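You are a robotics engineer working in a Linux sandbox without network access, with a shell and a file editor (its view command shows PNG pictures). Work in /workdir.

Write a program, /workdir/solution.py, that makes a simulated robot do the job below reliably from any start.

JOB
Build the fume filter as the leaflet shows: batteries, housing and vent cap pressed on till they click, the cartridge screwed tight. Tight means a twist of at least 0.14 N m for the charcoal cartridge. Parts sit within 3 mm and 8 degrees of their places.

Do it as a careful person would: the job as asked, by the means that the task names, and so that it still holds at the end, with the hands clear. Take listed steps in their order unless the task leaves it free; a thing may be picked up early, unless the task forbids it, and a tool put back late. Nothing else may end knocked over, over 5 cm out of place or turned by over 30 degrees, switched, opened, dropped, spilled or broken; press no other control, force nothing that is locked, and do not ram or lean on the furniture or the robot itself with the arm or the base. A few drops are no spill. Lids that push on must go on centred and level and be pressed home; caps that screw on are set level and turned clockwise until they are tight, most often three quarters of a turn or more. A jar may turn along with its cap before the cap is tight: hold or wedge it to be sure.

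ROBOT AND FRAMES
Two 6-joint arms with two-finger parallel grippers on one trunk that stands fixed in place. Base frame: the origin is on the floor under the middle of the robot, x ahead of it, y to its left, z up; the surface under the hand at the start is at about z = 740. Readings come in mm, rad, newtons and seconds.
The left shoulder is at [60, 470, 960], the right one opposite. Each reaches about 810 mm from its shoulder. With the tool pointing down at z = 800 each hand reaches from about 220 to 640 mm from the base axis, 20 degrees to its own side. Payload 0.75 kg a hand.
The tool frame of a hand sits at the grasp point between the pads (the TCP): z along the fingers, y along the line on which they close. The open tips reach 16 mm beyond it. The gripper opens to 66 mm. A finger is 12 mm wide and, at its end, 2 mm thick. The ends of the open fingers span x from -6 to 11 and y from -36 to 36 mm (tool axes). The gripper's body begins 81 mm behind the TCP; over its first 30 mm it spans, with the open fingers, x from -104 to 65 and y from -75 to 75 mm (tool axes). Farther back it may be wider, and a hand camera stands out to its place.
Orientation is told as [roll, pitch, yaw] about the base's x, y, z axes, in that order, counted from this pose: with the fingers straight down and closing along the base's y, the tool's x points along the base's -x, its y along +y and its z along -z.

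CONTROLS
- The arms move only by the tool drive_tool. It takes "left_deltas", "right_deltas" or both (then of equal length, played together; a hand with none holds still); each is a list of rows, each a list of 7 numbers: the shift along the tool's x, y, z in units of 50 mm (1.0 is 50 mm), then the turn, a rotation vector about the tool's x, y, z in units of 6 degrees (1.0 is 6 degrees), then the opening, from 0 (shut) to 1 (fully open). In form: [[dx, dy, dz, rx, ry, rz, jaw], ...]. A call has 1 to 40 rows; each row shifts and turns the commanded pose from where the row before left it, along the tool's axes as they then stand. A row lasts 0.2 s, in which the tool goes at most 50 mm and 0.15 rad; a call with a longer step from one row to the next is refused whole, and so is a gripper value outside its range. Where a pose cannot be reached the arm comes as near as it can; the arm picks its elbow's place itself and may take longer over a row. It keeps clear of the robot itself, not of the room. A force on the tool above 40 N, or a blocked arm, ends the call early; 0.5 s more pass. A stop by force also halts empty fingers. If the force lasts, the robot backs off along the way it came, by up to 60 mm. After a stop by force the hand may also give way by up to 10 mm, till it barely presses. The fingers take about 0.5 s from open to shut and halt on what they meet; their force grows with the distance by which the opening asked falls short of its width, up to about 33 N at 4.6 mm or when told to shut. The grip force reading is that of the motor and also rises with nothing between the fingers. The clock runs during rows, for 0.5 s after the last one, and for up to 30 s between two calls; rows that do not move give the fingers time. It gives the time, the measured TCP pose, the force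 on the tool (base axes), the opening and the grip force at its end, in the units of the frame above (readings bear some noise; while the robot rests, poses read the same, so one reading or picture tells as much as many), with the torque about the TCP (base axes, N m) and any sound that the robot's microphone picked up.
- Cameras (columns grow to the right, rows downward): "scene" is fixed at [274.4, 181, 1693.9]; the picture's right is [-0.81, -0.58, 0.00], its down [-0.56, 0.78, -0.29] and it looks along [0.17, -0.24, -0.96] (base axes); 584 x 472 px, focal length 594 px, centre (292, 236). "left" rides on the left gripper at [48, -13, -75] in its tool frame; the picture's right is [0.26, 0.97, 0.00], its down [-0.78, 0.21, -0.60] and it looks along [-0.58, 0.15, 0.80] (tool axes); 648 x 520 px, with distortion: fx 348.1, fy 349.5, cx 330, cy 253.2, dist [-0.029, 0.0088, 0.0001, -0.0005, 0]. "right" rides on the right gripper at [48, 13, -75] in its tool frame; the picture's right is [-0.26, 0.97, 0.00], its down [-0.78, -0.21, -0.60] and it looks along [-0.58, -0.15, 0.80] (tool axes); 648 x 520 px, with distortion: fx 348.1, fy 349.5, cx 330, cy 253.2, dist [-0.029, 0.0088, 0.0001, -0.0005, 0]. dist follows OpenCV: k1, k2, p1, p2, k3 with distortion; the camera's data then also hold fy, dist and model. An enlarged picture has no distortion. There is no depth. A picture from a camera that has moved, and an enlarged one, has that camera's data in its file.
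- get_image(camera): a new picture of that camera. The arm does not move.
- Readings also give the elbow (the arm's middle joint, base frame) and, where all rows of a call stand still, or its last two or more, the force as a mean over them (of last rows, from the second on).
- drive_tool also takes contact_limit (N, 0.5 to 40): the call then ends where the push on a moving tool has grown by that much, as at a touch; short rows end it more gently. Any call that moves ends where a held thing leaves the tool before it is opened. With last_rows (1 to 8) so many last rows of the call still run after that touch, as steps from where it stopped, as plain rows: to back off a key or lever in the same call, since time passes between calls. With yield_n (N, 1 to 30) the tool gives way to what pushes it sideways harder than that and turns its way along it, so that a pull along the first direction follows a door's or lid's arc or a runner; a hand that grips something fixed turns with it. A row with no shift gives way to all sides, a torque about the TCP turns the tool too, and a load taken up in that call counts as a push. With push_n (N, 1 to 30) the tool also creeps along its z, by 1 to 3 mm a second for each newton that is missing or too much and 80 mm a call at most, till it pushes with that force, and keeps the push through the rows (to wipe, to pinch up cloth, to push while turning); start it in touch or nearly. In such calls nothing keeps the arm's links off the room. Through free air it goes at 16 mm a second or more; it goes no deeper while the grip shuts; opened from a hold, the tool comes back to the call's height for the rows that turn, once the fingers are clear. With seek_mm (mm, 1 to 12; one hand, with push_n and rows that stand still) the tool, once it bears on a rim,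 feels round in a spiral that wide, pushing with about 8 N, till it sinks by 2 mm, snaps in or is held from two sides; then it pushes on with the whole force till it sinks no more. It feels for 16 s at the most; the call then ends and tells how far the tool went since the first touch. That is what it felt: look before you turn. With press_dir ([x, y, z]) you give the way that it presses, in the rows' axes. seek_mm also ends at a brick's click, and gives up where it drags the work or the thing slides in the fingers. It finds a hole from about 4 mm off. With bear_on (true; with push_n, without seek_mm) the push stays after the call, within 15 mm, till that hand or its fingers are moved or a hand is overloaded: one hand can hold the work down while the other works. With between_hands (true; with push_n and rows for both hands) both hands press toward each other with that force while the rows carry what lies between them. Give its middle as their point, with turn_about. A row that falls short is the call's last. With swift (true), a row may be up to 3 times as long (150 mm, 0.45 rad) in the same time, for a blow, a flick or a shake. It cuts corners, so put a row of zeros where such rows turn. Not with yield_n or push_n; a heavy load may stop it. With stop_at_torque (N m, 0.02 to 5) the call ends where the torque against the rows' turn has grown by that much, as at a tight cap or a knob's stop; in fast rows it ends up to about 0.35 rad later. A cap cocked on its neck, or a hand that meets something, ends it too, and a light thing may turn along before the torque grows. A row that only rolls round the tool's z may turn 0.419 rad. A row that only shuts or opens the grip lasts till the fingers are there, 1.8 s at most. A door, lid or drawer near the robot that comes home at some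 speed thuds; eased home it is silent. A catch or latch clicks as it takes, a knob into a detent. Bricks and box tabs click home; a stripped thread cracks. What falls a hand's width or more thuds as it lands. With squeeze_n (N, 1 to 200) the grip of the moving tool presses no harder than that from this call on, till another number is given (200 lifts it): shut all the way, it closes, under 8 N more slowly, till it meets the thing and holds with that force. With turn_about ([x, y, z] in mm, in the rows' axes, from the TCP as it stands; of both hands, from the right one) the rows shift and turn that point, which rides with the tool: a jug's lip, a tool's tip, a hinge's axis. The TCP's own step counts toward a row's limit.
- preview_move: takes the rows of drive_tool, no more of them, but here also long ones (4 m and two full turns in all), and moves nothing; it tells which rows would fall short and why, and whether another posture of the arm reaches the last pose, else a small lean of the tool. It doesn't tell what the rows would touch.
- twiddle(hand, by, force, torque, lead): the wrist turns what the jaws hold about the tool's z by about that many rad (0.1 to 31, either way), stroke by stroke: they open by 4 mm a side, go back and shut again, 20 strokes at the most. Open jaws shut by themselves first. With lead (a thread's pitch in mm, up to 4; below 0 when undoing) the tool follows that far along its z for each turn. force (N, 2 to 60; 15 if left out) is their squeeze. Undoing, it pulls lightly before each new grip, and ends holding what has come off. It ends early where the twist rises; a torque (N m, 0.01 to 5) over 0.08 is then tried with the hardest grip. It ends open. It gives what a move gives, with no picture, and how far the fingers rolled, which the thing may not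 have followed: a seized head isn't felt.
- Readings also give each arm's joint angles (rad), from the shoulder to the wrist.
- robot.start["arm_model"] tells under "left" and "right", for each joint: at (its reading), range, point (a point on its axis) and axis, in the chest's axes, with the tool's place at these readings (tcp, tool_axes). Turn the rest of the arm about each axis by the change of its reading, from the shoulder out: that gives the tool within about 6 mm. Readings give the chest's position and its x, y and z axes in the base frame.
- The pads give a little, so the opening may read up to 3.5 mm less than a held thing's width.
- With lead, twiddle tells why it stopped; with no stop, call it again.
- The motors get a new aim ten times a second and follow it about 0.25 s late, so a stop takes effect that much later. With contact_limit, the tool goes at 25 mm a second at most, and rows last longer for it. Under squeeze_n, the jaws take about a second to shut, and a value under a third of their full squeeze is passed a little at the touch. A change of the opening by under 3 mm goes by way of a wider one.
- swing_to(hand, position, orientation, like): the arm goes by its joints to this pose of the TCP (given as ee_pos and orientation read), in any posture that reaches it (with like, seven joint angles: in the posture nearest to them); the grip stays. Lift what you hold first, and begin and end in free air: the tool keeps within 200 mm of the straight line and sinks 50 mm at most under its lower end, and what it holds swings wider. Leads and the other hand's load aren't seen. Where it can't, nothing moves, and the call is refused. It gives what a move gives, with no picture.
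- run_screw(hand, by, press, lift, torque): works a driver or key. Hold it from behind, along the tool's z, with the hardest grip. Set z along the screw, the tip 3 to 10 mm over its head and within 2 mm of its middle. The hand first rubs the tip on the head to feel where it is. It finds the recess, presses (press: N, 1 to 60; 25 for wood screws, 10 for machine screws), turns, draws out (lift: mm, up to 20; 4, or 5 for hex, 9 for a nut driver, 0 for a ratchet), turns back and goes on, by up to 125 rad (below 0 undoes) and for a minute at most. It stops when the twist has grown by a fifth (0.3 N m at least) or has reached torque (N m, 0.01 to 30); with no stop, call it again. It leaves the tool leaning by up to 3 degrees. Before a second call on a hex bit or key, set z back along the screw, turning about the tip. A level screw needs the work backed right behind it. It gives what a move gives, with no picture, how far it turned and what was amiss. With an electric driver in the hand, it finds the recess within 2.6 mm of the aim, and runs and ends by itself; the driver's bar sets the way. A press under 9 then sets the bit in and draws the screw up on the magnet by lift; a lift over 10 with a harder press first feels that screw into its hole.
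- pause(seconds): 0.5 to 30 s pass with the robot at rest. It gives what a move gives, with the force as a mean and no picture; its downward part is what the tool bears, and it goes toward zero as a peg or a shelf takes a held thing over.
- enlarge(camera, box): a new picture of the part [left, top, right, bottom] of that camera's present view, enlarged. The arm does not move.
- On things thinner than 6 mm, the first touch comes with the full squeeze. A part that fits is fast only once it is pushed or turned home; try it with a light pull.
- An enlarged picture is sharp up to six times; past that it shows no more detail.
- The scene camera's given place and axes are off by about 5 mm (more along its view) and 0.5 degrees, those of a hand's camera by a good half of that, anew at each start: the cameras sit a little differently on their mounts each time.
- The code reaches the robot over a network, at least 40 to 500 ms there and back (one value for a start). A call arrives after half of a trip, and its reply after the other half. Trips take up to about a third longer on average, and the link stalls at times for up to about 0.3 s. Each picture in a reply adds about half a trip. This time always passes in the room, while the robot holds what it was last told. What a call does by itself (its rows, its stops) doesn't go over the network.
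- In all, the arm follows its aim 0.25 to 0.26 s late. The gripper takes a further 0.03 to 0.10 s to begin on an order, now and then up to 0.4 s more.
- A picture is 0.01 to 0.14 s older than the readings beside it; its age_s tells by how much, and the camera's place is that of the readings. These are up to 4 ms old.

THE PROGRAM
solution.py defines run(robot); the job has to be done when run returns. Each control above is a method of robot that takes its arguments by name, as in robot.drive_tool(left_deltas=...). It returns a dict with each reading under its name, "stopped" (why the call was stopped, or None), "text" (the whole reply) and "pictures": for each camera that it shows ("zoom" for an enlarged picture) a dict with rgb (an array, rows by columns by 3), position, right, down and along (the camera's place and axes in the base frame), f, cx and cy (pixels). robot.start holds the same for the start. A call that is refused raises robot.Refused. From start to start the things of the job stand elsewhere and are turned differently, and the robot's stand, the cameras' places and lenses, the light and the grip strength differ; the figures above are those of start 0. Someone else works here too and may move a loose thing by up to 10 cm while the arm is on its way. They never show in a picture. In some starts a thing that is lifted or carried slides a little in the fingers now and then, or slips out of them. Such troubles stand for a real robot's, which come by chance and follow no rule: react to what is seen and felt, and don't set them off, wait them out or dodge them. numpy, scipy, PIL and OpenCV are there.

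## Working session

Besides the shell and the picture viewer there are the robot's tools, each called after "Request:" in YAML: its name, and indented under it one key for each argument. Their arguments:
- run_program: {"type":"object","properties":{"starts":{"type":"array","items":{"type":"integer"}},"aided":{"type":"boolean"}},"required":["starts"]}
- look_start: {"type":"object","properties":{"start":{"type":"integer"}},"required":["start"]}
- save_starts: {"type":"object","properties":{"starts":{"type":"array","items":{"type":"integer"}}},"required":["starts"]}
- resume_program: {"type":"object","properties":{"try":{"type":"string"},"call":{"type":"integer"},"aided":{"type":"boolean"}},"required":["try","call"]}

Start 0 reads:
clock: 0.0
left_ee_pos: [263.2, 122.7, 1070.7]
left_orientation: [0.01, 0.005, 0.0]
left_contact_force: [-0.2, 0.1, 0.5]
left_wrist_torque: [-0.02, 0.02, 0.0]
left_gripper_width: 66.1
left_grasp_force: 0.0
left_joint angles: [1.042, 0.157, 0.0, 1.335, 0.0, 1.662, 1.04]
left_elbow: [114.6, 378.2, 1246.4]
right_ee_pos: [331.7, -123.0, 994.2]
right_orientation: [-0.01, 0.009, 0.0]
right_contact_force: [-0.1, 0.4, -0.5]
right_wrist_torque: [-0.01, -0.02, -0.01]
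right_gripper_width: 66.0
right_grasp_force: 0.0
right_joint angles: [0.906, 0.3, 0.0, 1.389, 0.002, 1.468, 0.904]
right_elbow: [150.4, -354.5, 1231.6]
chest position: [-0.0, 0.1, 959.9]
chest axes: [[1.0, 0.0, 0.0], [0.0, 1.0, 0.0], [0.0, 0.0, 1.0]]
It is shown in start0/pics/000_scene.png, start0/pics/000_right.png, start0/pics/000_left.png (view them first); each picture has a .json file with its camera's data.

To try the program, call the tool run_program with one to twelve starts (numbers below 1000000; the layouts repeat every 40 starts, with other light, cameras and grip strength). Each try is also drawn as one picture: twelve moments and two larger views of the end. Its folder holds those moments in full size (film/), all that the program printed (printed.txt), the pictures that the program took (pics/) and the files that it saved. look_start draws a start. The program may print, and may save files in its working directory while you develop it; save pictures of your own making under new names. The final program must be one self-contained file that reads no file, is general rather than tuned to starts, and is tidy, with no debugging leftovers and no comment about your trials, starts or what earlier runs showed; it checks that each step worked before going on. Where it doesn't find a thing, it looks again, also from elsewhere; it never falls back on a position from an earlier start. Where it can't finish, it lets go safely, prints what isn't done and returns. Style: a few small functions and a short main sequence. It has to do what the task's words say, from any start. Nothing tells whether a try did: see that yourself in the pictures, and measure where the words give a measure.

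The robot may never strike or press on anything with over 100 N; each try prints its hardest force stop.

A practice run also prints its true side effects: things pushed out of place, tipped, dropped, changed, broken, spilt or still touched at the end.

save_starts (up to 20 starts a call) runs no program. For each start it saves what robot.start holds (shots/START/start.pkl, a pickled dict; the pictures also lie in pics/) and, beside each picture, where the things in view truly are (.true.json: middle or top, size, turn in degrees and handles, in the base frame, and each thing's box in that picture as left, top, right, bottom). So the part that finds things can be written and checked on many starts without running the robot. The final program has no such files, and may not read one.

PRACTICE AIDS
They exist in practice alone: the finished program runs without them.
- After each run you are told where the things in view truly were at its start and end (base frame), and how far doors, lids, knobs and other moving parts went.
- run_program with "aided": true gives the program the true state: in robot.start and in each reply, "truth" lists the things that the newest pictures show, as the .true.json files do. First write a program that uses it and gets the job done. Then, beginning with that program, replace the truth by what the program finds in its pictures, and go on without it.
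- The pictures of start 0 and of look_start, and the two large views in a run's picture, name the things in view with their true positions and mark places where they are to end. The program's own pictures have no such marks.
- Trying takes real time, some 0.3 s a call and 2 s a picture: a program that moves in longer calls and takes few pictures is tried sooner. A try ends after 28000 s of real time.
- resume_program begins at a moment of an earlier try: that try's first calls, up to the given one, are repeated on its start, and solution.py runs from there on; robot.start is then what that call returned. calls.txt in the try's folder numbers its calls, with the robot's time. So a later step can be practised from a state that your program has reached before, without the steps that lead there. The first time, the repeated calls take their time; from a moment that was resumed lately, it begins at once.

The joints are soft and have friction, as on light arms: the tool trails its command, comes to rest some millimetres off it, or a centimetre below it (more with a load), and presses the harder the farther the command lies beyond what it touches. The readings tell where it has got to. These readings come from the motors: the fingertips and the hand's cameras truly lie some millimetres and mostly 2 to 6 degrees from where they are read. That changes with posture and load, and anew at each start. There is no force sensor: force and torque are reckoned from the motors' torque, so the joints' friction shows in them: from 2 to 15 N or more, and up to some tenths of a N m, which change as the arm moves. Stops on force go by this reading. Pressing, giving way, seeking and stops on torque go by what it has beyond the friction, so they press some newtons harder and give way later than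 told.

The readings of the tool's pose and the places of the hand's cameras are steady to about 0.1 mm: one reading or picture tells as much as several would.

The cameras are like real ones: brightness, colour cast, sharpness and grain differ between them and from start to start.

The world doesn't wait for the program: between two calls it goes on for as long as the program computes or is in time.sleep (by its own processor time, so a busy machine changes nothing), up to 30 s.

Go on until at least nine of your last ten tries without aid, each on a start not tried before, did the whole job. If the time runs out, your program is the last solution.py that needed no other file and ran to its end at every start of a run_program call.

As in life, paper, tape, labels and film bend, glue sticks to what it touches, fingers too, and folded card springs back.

```bash
cd /workdir; ls -laR . | head -50; cat start0/pics/*.json; nproc; free -g; python3 -c "import cv2, scipy, numpy, sys; print(cv2.__version__, scipy.__version__, numpy.__version__, sys.version)"
```

```text
.:
total 16
drwxr-xr-x  4 agent agent 4096 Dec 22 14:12 .
drwxr-xr-x 22 root  root  4096 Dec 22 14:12 ..
drwxr-xr-x  2 agent agent 4096 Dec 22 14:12 pics
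drwxr-xr-x  3 agent agent 4096 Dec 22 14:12 start0

./pics:
total 8
drwxr-xr-x 2 agent agent 4096 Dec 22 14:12 .
drwxr-xr-x 4 agent agent 4096 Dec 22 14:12 ..

./start0:
total 12
drwxr-xr-x 3 agent agent 4096 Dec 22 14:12 .
drwxr-xr-x 4 agent agent 4096 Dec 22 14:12 ..
drwxr-xr-x 2 agent agent 4096 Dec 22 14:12 pics

./start0/pics:
total 1228
drwxr-xr-x 2 agent agent   4096 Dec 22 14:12 .
drwxr-xr-x 3 agent agent   4096 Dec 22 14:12 ..
-rw-r--r-- 1 agent agent    274 Jan  1  1970 000_left.json
-rw-r--r-- 1 agent agent 424796 Jan  1  1970 000_left.png
-rw-r--r-- 1 agent agent    276 Jan  1  1970 000_right.json
-rw-r--r-- 1 agent agent 394674 Jan  1  1970 000_right.png
-rw-r--r-- 1 agent agent    195 Jan  1  1970 000_scene.json
-rw-r--r-- 1 agent agent 412005 Jan  1  1970 000_scene.png
{"position": [215.8, 109.1, 1145.9], "right": [-0.2568, 0.9663, 0.0125], "down": [0.7784, 0.1992, 0.5953], "along": [0.5728, 0.1626, -0.8034], "f": 348.1, "cx": 330.0, "cy": 253.2, "fy": 349.5, "dist": [-0.029, 0.0088, 0.0001, -0.0005, 0], "model": "radial", "age_s": 0.019}{"position": [284.1, -108.5, 1069.9], "right": [0.255, 0.9669, -0.0105], "down": [0.7811, -0.1996, 0.5917], "along": [0.5699, -0.1591, -0.8062], "f": 348.1, "cx": 330.0, "cy": 253.2, "fy": 349.5, "dist": [-0.029, 0.0088, 0.0001, -0.0005, 0], "model": "radial", "age_s": 0.044}{"position": [274.4, 181.0, 1693.9], "right": [-0.8118, -0.584, 0.0], "down": [-0.5583, 0.7761, -0.2934], "along": [0.1713, -0.2382, -0.956], "f": 593.8, "cx": 292.0, "cy": 236.0, "age_s": 0.019}2
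               total        used        free      shared  buff/cache   available
Mem:               3           0           3           0           0           3
Swap:              0           0           0
4.12.0 1.16.1 2.3.5 3.13.15 (main, Aug  5 2026, 12:25:43) [GCC 15.3.0]
```

View /workdir/start0/pics/000_scene.png

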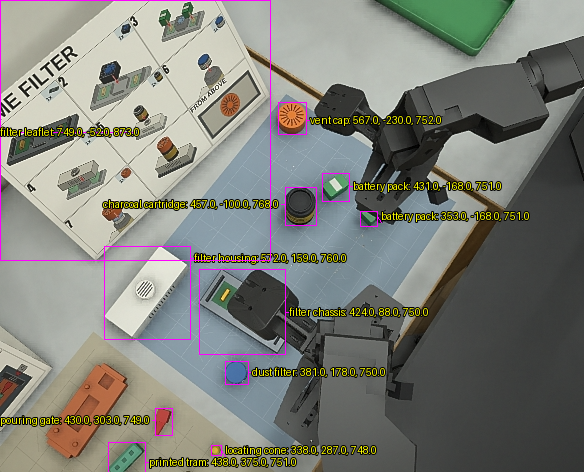

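View /workdir/start0/pics/000_right.png

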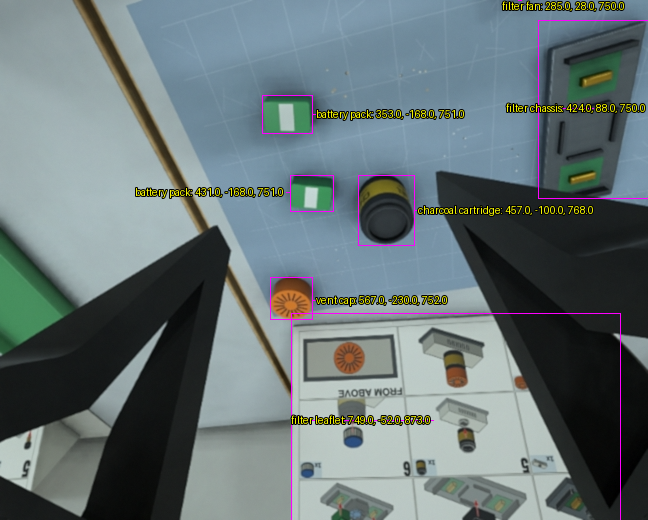

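View /workdir/start0/pics/000_left.png

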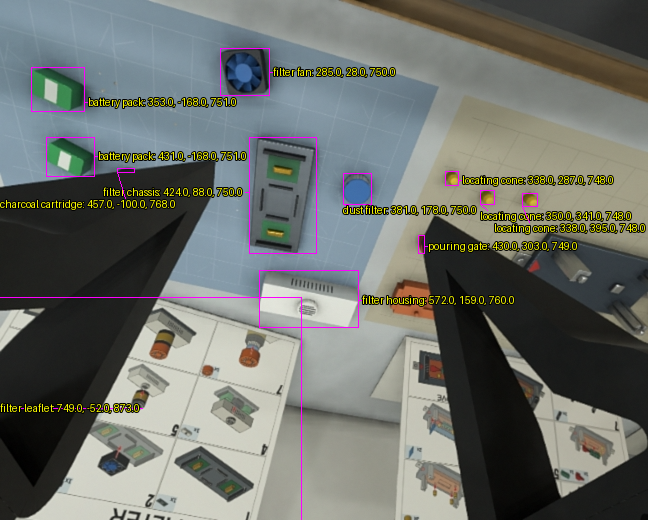

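Request:
save_starts:
  starts: [0,1,2,3,4,5,6,7,8,9,10,11,12,13,14,15,16,17,18,19]

```text
shots/0: start.pkl, pics/000_scene.true.json, pics/000_right.true.json, pics/000_left.true.json
shots/1: start.pkl, pics/000_scene.true.json, pics/000_right.true.json, pics/000_left.true.json
shots/2: start.pkl, pics/000_scene.true.json, pics/000_right.true.json, pics/000_left.true.json
shots/3: start.pkl, pics/000_scene.true.json, pics/000_right.true.json, pics/000_left.true.json
shots/4: start.pkl, pics/000_scene.true.json, pics/000_right.true.json, pics/000_left.true.json
shots/5: start.pkl, pics/000_scene.true.json, pics/000_right.true.json, pics/000_left.true.json
shots/6: start.pkl, pics/000_scene.true.json, pics/000_right.true.json, pics/000_left.true.json
shots/7: start.pkl, pics/000_scene.true.json, pics/000_right.true.json, pics/000_left.true.json
shots/8: start.pkl, pics/000_scene.true.json, pics/000_right.true.json, pics/000_left.true.json
shots/9: start.pkl, pics/000_scene.true.json, pics/000_right.true.json, pics/000_left.true.json
shots/10: start.pkl, pics/000_scene.true.json, pics/000_right.true.json, pics/000_left.true.json
shots/11: start.pkl, pics/000_scene.true.json, pics/000_right.true.json, pics/000_left.true.json
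shots/12: start.pkl, pics/000_scene.true.json, pics/000_right.true.json, pics/000_left.true.json
shots/13: start.pkl, pics/000_scene.true.json, pics/000_right.true.json, pics/000_left.true.json
shots/14: start.pkl, pics/000_scene.true.json, pics/000_right.true.json, pics/000_left.true.json
shots/15: start.pkl, pics/000_scene.true.json, pics/000_right.true.json, pics/000_left.true.json
shots/16: start.pkl, pics/000_scene.true.json, pics/000_right.true.json, pics/000_left.true.json
shots/17: start.pkl, pics/000_scene.true.json, pics/000_right.true.json, pics/000_left.true.json
shots/18: start.pkl, pics/000_scene.true.json, pics/000_right.true.json, pics/000_left.true.json
shots/19: start.pkl, pics/000_scene.true.json, pics/000_right.true.json, pics/000_left.true.json
```

```bash
cd /workdir; cat > solution.py <<'EOF'
import pickle
def run(robot):
    print({k:v for k,v in robot.start.items() if k!='pictures'})
    print(dir(robot))
    for box in ([0,0,280,260],[0,60,140,180],[70,30,200,140],[120,0,250,100],[30,130,150,230],[110,80,220,190],[170,30,280,140],[60,170,170,260]):
        r=robot.enlarge(camera='scene',box=box)
    print(r['text'])
    print({k:(v if k!='rgb' else v.shape) for k,v in r['pictures']['zoom'].items()})
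EOF
```

```text
(no output)
```

Request:
run_program:
  starts: [0]
  aided: true

```text
start 0: the program ran to its end; ended at 3 s after 8 calls; force stops 0; side effects: none; picture: runs/002_start0/film.png
truly, at the start (base frame, mm): filter chassis middle [424.0, 88.0, 750.0], turned -176.0 degrees; filter fan middle [285.0, 28.0, 750.0], turned 108.0 degrees; dust filter middle [381.0, 178.0, 750.0], turned -50.0 degrees; battery pack middle [353.0, -168.0, 751.0], turned 166.0 degrees; battery pack middle [431.0, -168.0, 751.0], turned 161.0 degrees; filter housing middle [572.0, 159.0, 760.0], turned 91.0 degrees; charcoal cartridge middle [457.0, -100.0, 768.0], turned -93.0 degrees; vent cap middle [567.0, -230.0, 752.0], turned 59.0 degrees; locating cone middle [338.0, 287.0, 748.0], turned 90.0 degrees; locating cone middle [350.0, 341.0, 748.0], turned 90.0 degrees; pouring gate middle [430.0, 303.0, 749.0], turned -70.0 degrees; locating cone middle [338.0, 395.0, 748.0], turned 90.0 degrees; filter leaflet middle [749.0, -52.0, 873.0], turned -97.0 degrees; printed tram middle [438.0, 375.0, 751.0], turned -98.0 degrees
truly, at the end (base frame, mm): filter chassis middle [424.0, 88.0, 750.0], turned -176.0 degrees; filter fan middle [285.0, 28.0, 750.0], turned 108.0 degrees; dust filter middle [381.0, 178.0, 750.0], turned -50.0 degrees; battery pack middle [353.0, -168.0, 751.0], turned 166.0 degrees; battery pack middle [431.0, -168.0, 751.0], turned 161.0 degrees; filter housing middle [572.0, 159.0, 760.0], turned 91.0 degrees; charcoal cartridge middle [457.0, -100.0, 768.0], turned -93.0 degrees; vent cap middle [567.0, -230.0, 752.0], turned 59.0 degrees; locating cone middle [338.0, 287.0, 748.0], turned 90.0 degrees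; locating cone middle [350.0, 341.0, 748.0], turned 90.0 degrees; pouring gate middle [430.0, 303.0, 749.0], turned -70.0 degrees; locating cone middle [338.0, 395.0, 748.0], turned 90.0 degrees; filter leaflet middle [749.0, -52.0, 873.0], turned -97.0 degrees; printed tram middle [438.0, 375.0, 751.0], turned -98.0 degrees
 'size': [420.0, 193.0, 265.0], 'yaw': -97.0, 'tilt': 0, 'foot_top_z': [740.0, 1005.0]}, {'name': 'printed tram', 'centre': [438.0, 375.0, 751.0], 'size': [52.0, 20.0, 22.0], 'yaw': -98.0, 'tilt': 0, 'foot_top_z': [740.0, 762.0]}], 'arm_model': {'left': {'at': [1.04144, 0.15778, 0.0, 1.33465, -0.00035, 1.66155, 1.04057], 'range': [[-3.05433, 3.05433], [-1.81514, 1.22173], [0.0, 0.0], [0.03491, 3.10669], [-3.05433, 3.05433], [-1.8326, 2.19911], [-3.05433, 3.05433]], 'point': [[60.0, 470.0, -48.0], [60.0, 470.0, 0.0], [60.0, 470.0, 0.0], [113.5, 378.6, 286.9], [214.2, 206.5, 302.6], [264.5, 120.4, 310.4], [263.9, 121.6, 205.7]], 'axis': [[0.0, 0.0, -1.0], [0.8631, 0.505, 0.0], [0.0, 0.0, 0.0], [0.8631, 0.505, 0.0], [-0.5034, 0.8605, -0.0784], [0.8631, 0.505, 0.0003], [0.0059, -0.0108, 0.9999]], 'slides': [False, False, False, False, False, False, False], 'tcp': [263.4, 122.6, 110.7], 'tool_axes': [[-1.0, 0.0001, 0.0051], [0.0002, 0.9999, 0.0108], [-0.0051, 0.0108, -0.9999]]}, 'right': {'at': [0.90583, 0.29932, 0.0, 1.38893, 0.00175, 1.4673, 0.90478], 'range': [[-3.05433, 3.05433], [-1.81514, 1.22173], [0.0, 0.0], [0.03491, 3.10669], [-3.05433, 3.05433], [-1.8326, 2.19911], [-3.05433, 3.05433]], 'point': [[60.0, -470.0, -48.1], [60.0, -470.0, 0.0], [60.0, -470.0, 0.0], [149.7, -355.6, 269.1], [272.3, -199.3, 245.7], [333.6, -121.2, 234.0], [332.5, -122.2, 129.2]], 'axis': [[0.0, 0.0, 1.0], [-0.7869, 0.6171, 0.0], [0.0, 0.0, 0.0], [-0.7869, 0.6171, 0.0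], [0.6129, 0.7815, -0.1171], [-0.7868, 0.6173, 0.0017], [-0.01, -0.0099, -0.9999]], 'slides': [False, False, False, False, False, False, False], 'tcp': [331.6, -123.2, 34.2], 'tool_axes': [[-1.0, 0.0001, 0.0092], [0.0, 1.0, -0.0099], [-0.0092, -0.0099, -0.9999]]}}}
['Refused', '__class__', '__delattr__', '__dict__', '__dir__', '__doc__', '__eq__', '__firstlineno__', '__format__', '__ge__', '__getattr__', '__getattribute__', '__getstate__', '__gt__', '__hash__', '__init__', '__init_subclass__', '__le__', '__lt__', '__module__', '__ne__', '__new__', '__reduce__', '__reduce_ex__', '__repr__', '__setattr__', '__sizeof__', '__static_attributes__', '__str__', '__subclasshook__', '__weakref__', '_answer', '_n', 'start']
5.24 times; it has an f, cx and cy of its own
{'position': array([ 274.4,  181. , 1693.9]), 'right': array([-0.8118, -0.584 ,  0.    ]), 'down': array([-0.5583,  0.7761, -0.2934]), 'along': array([ 0.1713, -0.2382, -0.956 ]), 'f': 3114.0, 'cx': 1220.3, 'cy': 346.1, 'age_s': 0.046, 'rgb': (472, 584, 3)}
```

```bash
cd /workdir; ls -R runs | head -60; cat runs/002_start0/printed.txt | head -c 6000; cat shots/0/pics/000_scene.true.json; cat runs/002_start0/calls.txt
```

```text
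runs:
002_start0

runs/002_start0:
calls.txt
film
film.png
pics
printed.txt
solution.py

runs/002_start0/film:
00_0s.png
01_0s.png
02_0s.png
03_0s.png
04_0s.png
05_0s.png
06_3s.png
07_3s.png
08_3s.png
09_3s.png
10_3s.png
11_3s.png

runs/002_start0/pics:
000_left.json
000_left.png
000_right.json
000_right.png
000_scene.json
000_scene.png
001_zoom.json
001_zoom.png
002_zoom.json
002_zoom.png
003_zoom.json
003_zoom.png
004_zoom.json
004_zoom.png
005_zoom.json
005_zoom.png
006_zoom.json
006_zoom.png
007_zoom.json
007_zoom.png
008_zoom.json
008_zoom.png
{'stopped': None, 'text': 'clock: 0.0\nleft_ee_pos: [263.2, 122.7, 1070.7]\nleft_orientation: [0.01, 0.005, 0.0]\nleft_contact_force: [-0.2, 0.1, 0.5]\nleft_wrist_torque: [-0.02, 0.02, 0.0]\nleft_gripper_width: 66.1\nleft_grasp_force: 0.0\nleft_joint angles: [1.042, 0.157, 0.0, 1.335, 0.0, 1.662, 1.04]\nleft_elbow: [114.6, 378.2, 1246.4]\nright_ee_pos: [331.7, -123.0, 994.2]\nright_orientation: [-0.01, 0.009, 0.0]\nright_contact_force: [-0.1, 0.4, -0.5]\nright_wrist_torque: [-0.01, -0.02, -0.01]\nright_gripper_width: 66.0\nright_grasp_force: 0.0\nright_joint angles: [0.906, 0.3, 0.0, 1.389, 0.002, 1.468, 0.904]\nright_elbow: [150.4, -354.5, 1231.6]\nchest position: [-0.0, 0.1, 959.9]\nchest axes: [[1.0, 0.0, 0.0], [0.0, 1.0, 0.0], [0.0, 0.0, 1.0]]', 'clock': 0.0, 'left_ee_pos': [263.2, 122.7, 1070.7], 'left_orientation': [0.01, 0.005, 0.0], 'left_contact_force': [-0.2, 0.1, 0.5], 'left_wrist_torque': [-0.02, 0.02, 0.0], 'left_gripper_width': 66.1, 'left_grasp_force': 0.0, 'left_joint angles': [1.042, 0.157, 0.0, 1.335, 0.0, 1.662, 1.04], 'left_elbow': [114.6, 378.2, 1246.4], 'right_ee_pos': [331.7, -123.0, 994.2], 'right_orientation': [-0.01, 0.009, 0.0], 'right_contact_force': [-0.1, 0.4, -0.5], 'right_wrist_torque': [-0.01,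 -0.02, -0.01], 'right_gripper_width': 66.0, 'right_grasp_force': 0.0, 'right_joint angles': [0.906, 0.3, 0.0, 1.389, 0.002, 1.468, 0.904], 'right_elbow': [150.4, -354.5, 1231.6], 'chest position': [-0.0, 0.1, 959.9], 'chest axes': [[1.0, 0.0, 0.0], [0.0, 1.0, 0.0], [0.0, 0.0, 1.0]], 'truth': [{'name': 'filter chassis', 'centre': [424.0, 88.0, 750.0], 'size': [152.0, 68.0, 21.0], 'yaw': -176.0, 'tilt': 0, 'foot_top_z': [740.0, 761.0]}, {'name': 'filter fan', 'centre': [285.0, 28.0, 750.0], 'size': [40.0, 40.0, 20.0], 'yaw': 108.0, 'tilt': 0, 'foot_top_z': [740.0, 760.0]}, {'name': 'dust filter', 'centre': [381.0, 178.0, 750.0], 'size': [34.0, 34.0, 20.0], 'yaw': -50.0, 'tilt': 0, 'foot_top_z': [740.0, 760.0]}, {'name': 'battery pack', 'centre': [353.0, -168.0, 751.0], 'size': [26.0, 40.0, 22.0], 'yaw': 166.0, 'tilt': 0, 'foot_top_z': [740.0, 762.0]}, {'name': 'battery pack', 'centre': [431.0, -168.0, 751.0], 'size': [26.0, 40.0, 22.0], 'yaw': 161.0, 'tilt': 0, 'foot_top_z': [740.0, 762.0]}, {'name': 'filter housing', 'centre': [572.0, 159.0, 760.0], 'size': [140.0, 56.0, 40.0], 'yaw': 91.0, 'tilt': 0, 'foot_top_z': [740.0, 780.0]}, {'name': 'charcoal cartridge', 'centre': [457.0, -100.0, 768.0], 'size': [50.0, 49.0, 57.0], 'yaw': -93.0, 'tilt': 0, 'foot_top_z': [740.0, 797.0]}, {'name': 'vent cap', 'centre': [567.0, -230.0, 752.0], 'size': [50.0, 49.0, 25.0], 'yaw': 59.0, 'tilt': 0, 'foot_top_z': [740.0, 765.0]}, {'name': 'locating cone', 'centre': [338.0, 287.0, 748.0], 'size': [14.0, 14.0, 17.0], 'yaw': 90.0, 'tilt': 0, 'foot_top_z': [740.0, 757.0]}, {'name': 'locating cone', 'centre': [350.0, 341.0, 748.0], 'size': [14.0, 14.0, 17.0], 'yaw': 90.0, 'tilt': 0, 'foot_top_z': [740.0, 757.0]}, {'name': 'pouring gate', 'centre': [430.0, 303.0, 749.0], 'size': [38.0, 18.0, 19.0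], 'yaw': -70.0, 'tilt': 0, 'foot_top_z': [740.0, 759.0]}, {'name': 'locating cone', 'centre': [338.0, 395.0, 748.0], 'size': [14.0, 14.0, 17.0], 'yaw': 90.0, 'tilt': 0, 'foot_top_z': [740.0, 757.0]}, {'name': 'filter leaflet', 'centre': [749.0, -52.0, 873.0], 'size': [420.0, 193.0, 265.0], 'yaw': -97.0, 'tilt': 0, 'foot_top_z': [740.0, 1005.0]}, {'name': 'printed tram', 'centre': [438.0, 375.0, 751.0], 'size': [52.0, 20.0, 22.0], 'yaw': -98.0, 'tilt': 0, 'foot_top_z': [740.0, 762.0]}], 'arm_model': {'left': {'at': [1.04144, 0.15778, 0.0, 1.33465, -0.00035, 1.66155, 1.04057], 'range': [[-3.05433, 3.05433], [-1.81514, 1.22173], [0.0, 0.0], [0.03491, 3.10669], [-3.05433, 3.05433], [-1.8326, 2.19911], [-3.05433, 3.05433]], 'point': [[60.0, 470.0, -48.0], [60.0, 470.0, 0.0], [60.0, 470.0, 0.0], [113.5, 378.6, 286.9], [214.2, 206.5, 302.6], [264.5, 120.4, 310.4], [263.9, 121.6, 205.7]], 'axis': [[0.0, 0.0, -1.0], [0.8631, 0.505, 0.0], [0.0, 0.0, 0.0], [0.8631, 0.505, 0.0], [-0.5034, 0.8605, -0.0784], [0.8631, 0.505, 0.0003], [0.0059, -0.0108, 0.9999]], 'slides': [False, False, False, False, False, False, False], 'tcp': [263.4, 122.6, 110.7], 'tool_axes': [[-1.0, 0.0001, 0.0051], [0.0002, 0.9999, 0.0108], [-0.0051, 0.0108, -0.9999]]}, 'right': {'at': [0.90583, 0.29932, 0.0, 1.38893, 0.00175, 1.4673, 0.90478], 'range': [[-3.05433, 3.05433], [-1.81514, 1.22173], [0.0, 0.0], [0.03491, 3.10669], [-3.05433, 3.05433], [-1.8326, 2.19911], [-3.05433, 3.05433]], 'point': [[60.0, -470.0, -48.1], [60.0, -470.0, 0.0], [60.0, -470.0, 0.0], [149.7, -355.6, 269.1], [272.3, -199.3, 245.7], [333.6, -121.2, 234.0], [332.5, -122.2, 129.2]], 'axis': [[0.0, 0.0, 1.0], [-0.7869, 0.6171, 0.0], [0.0, 0.0, 0.0], [-0.7869, 0.6171, 0.0], [0.6129, 0.7815, -0.1171], [-0.7868, 0.6173, 0.0017], [-0.01, -0.0099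, -0.9999]], 'slides': [False, False, False, False, False, False, False], 'tcp': [331.6, -123.2, 34.2], 'tool_axes': [[-1.0, 0.0001, 0.0092], [0.0, 1.0, -0.0099], [-0.0092, -0.0099, -0.9999]]}}}
['Refused', '__class__', '__delattr__', '__dict__', '__dir__', '__doc__', '__eq__', '__firstlineno__', '__format__', '__ge__', '__getattr__', '__getattribute__', '__getstate__', '__gt__', '__hash__', '__init__', '__init_subclass__', '__le__', '__lt__', '__module__', '__ne__', '__new__', '__reduce__', '__reduce_ex__', '__repr__', '__setattr__', '__sizeof__', '__static_attributes__', '__str__', '__subclasshook__', '__weakref__', '_answer', '_n', 'start']
5.24 times; it has an f, cx and cy of its own
{'position': array([ 274.4,  181. , 1693.9]), 'right': array([-0.8118, -0.584 ,  0.    ]), 'down': array([-0.5583,  0.7761, -0.2934]), 'along': array([ 0.1713, -0.2382, -0.956 ]), 'f': 3114.0, 'cx': 1220.3, 'cy': 346.1, 'age_s': 0.046, 'rgb': (472, 584, 3)}
{"time_s": 0.0, "things": [{"name": "filter chassis", "centre": [424.0, 88.0, 750.0], "size": [152.0, 68.0, 21.0], "yaw": -176.0, "tilt": 0, "foot_top_z": [740.0, 761.0], "box": [199, 269, 285, 354]}, {"name": "filter fan", "centre": [285.0, 28.0, 750.0], "size": [40.0, 40.0, 20.0], "yaw": 108.0, "tilt": 0, "foot_top_z": [740.0, 760.0]}, {"name": "dust filter", "centre": [381.0, 178.0, 750.0], "size": [34.0, 34.0, 20.0], "yaw": -50.0, "tilt": 0, "foot_top_z": [740.0, 760.0], "box": [225, 361, 248, 384]}, {"name": "battery pack", "centre": [353.0, -168.0, 751.0], "size": [26.0, 40.0, 22.0], "yaw": 166.0, "tilt": 0, "foot_top_z": [740.0, 762.0], "box": [360, 211, 377, 226]}, {"name": "battery pack", "centre": [431.0, -168.0, 751.0], "size": [26.0, 40.0, 22.0], "yaw": 161.0, "tilt": 0, "foot_top_z": [740.0, 762.0], "box": [322, 173, 349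, 201]}, {"name": "filter housing", "centre": [572.0, 159.0, 760.0], "size": [140.0, 56.0, 40.0], "yaw": 91.0, "tilt": 0, "foot_top_z": [740.0, 780.0], "box": [104, 246, 190, 339]}, {"name": "charcoal cartridge", "centre": [457.0, -100.0, 768.0], "size": [50.0, 49.0, 57.0], "yaw": -93.0, "tilt": 0, "foot_top_z": [740.0, 797.0], "box": [285, 187, 316, 225]}, {"name": "vent cap", "centre": [567.0, -230.0, 752.0], "size": [50.0, 49.0, 25.0], "yaw": 59.0, "tilt": 0, "foot_top_z": [740.0, 765.0], "box": [278, 102, 306, 134]}, {"name": "locating cone", "centre": [338.0, 287.0, 748.0], "size": [14.0, 14.0, 17.0], "yaw": 90.0, "tilt": 0, "foot_top_z": [740.0, 757.0], "box": [211, 445, 221, 455]}, {"name": "locating cone", "centre": [350.0, 341.0, 748.0], "size": [14.0, 14.0, 17.0], "yaw": 90.0, "tilt": 0, "foot_top_z": [740.0, 757.0]}, {"name": "pouring gate", "centre": [430.0, 303.0, 749.0], "size": [38.0, 18.0, 19.0], "yaw": -70.0, "tilt": 0, "foot_top_z": [740.0, 759.0], "box": [155, 408, 172, 435]}, {"name": "locating cone", "centre": [338.0, 395.0, 748.0], "size": [14.0, 14.0, 17.0], "yaw": 90.0, "tilt": 0, "foot_top_z": [740.0, 757.0]}, {"name": "filter leaflet", "centre": [749.0, -52.0, 873.0], "size": [420.0, 193.0, 265.0], "yaw": -97.0, "tilt": 0, "foot_top_z": [740.0, 1005.0], "box": [0, 0, 270, 260]}, {"name": "printed tram", "centre": [438.0, 375.0, 751.0], "size": [52.0, 20.0, 22.0], "yaw": -98.0, "tilt": 0, "foot_top_z": [740.0, 762.0], "box": [108, 442, 145, 472]}]}1 0.2 s enlarge
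2 0.5 s enlarge
3 0.9 s enlarge
4 1.3 s enlarge
5 1.7 s enlarge
6 2.1 s enlarge
7 2.5 s enlarge
8 2.9 s enlarge
```

```bash
cd /workdir; mkdir -p tmp; cat > mont.py <<'EOF'
import sys
from PIL import Image, ImageDraw
def mont(files,out,cols=2,scale=1.0,label=True):
    ims=[Image.open(f).convert('RGB') for f in files]
    w=max(i.width for i in ims);h=max(i.height for i in ims)
    w=int(w*scale);h=int(h*scale)
    rows=(len(ims)+cols-1)//cols
    M=Image.new('RGB',(w*cols,h*rows))
    for k,i in enumerate(ims):
        i=i.resize((int(i.width*scale),int(i.height*scale)),Image.LANCZOS)
        if label: ImageDraw.Draw(i).text((3,3),'/'.join(files[k].split('/')[-3:]),fill=(255,255,0))
        M.paste(i,((k%cols)*w,(k//cols)*h))
    M.save(out)
if __name__=='__main__':
    mont(sys.argv[4:],sys.argv[1],int(sys.argv[2]),float(sys.argv[3]))
EOF
python3 mont.py tmp/a.png 2 1.2 runs/002_start0/pics/00[1-4]_zoom.png; python3 mont.py tmp/b.png 2 1.2 runs/002_start0/pics/00[5-8]_zoom.png; python3 mont.py tmp/c.png 4 0.75 shots/{0,1,2,3,4,5,6,7,8,9,10,11}/pics/000_scene.png
```

```text
(no output)
```

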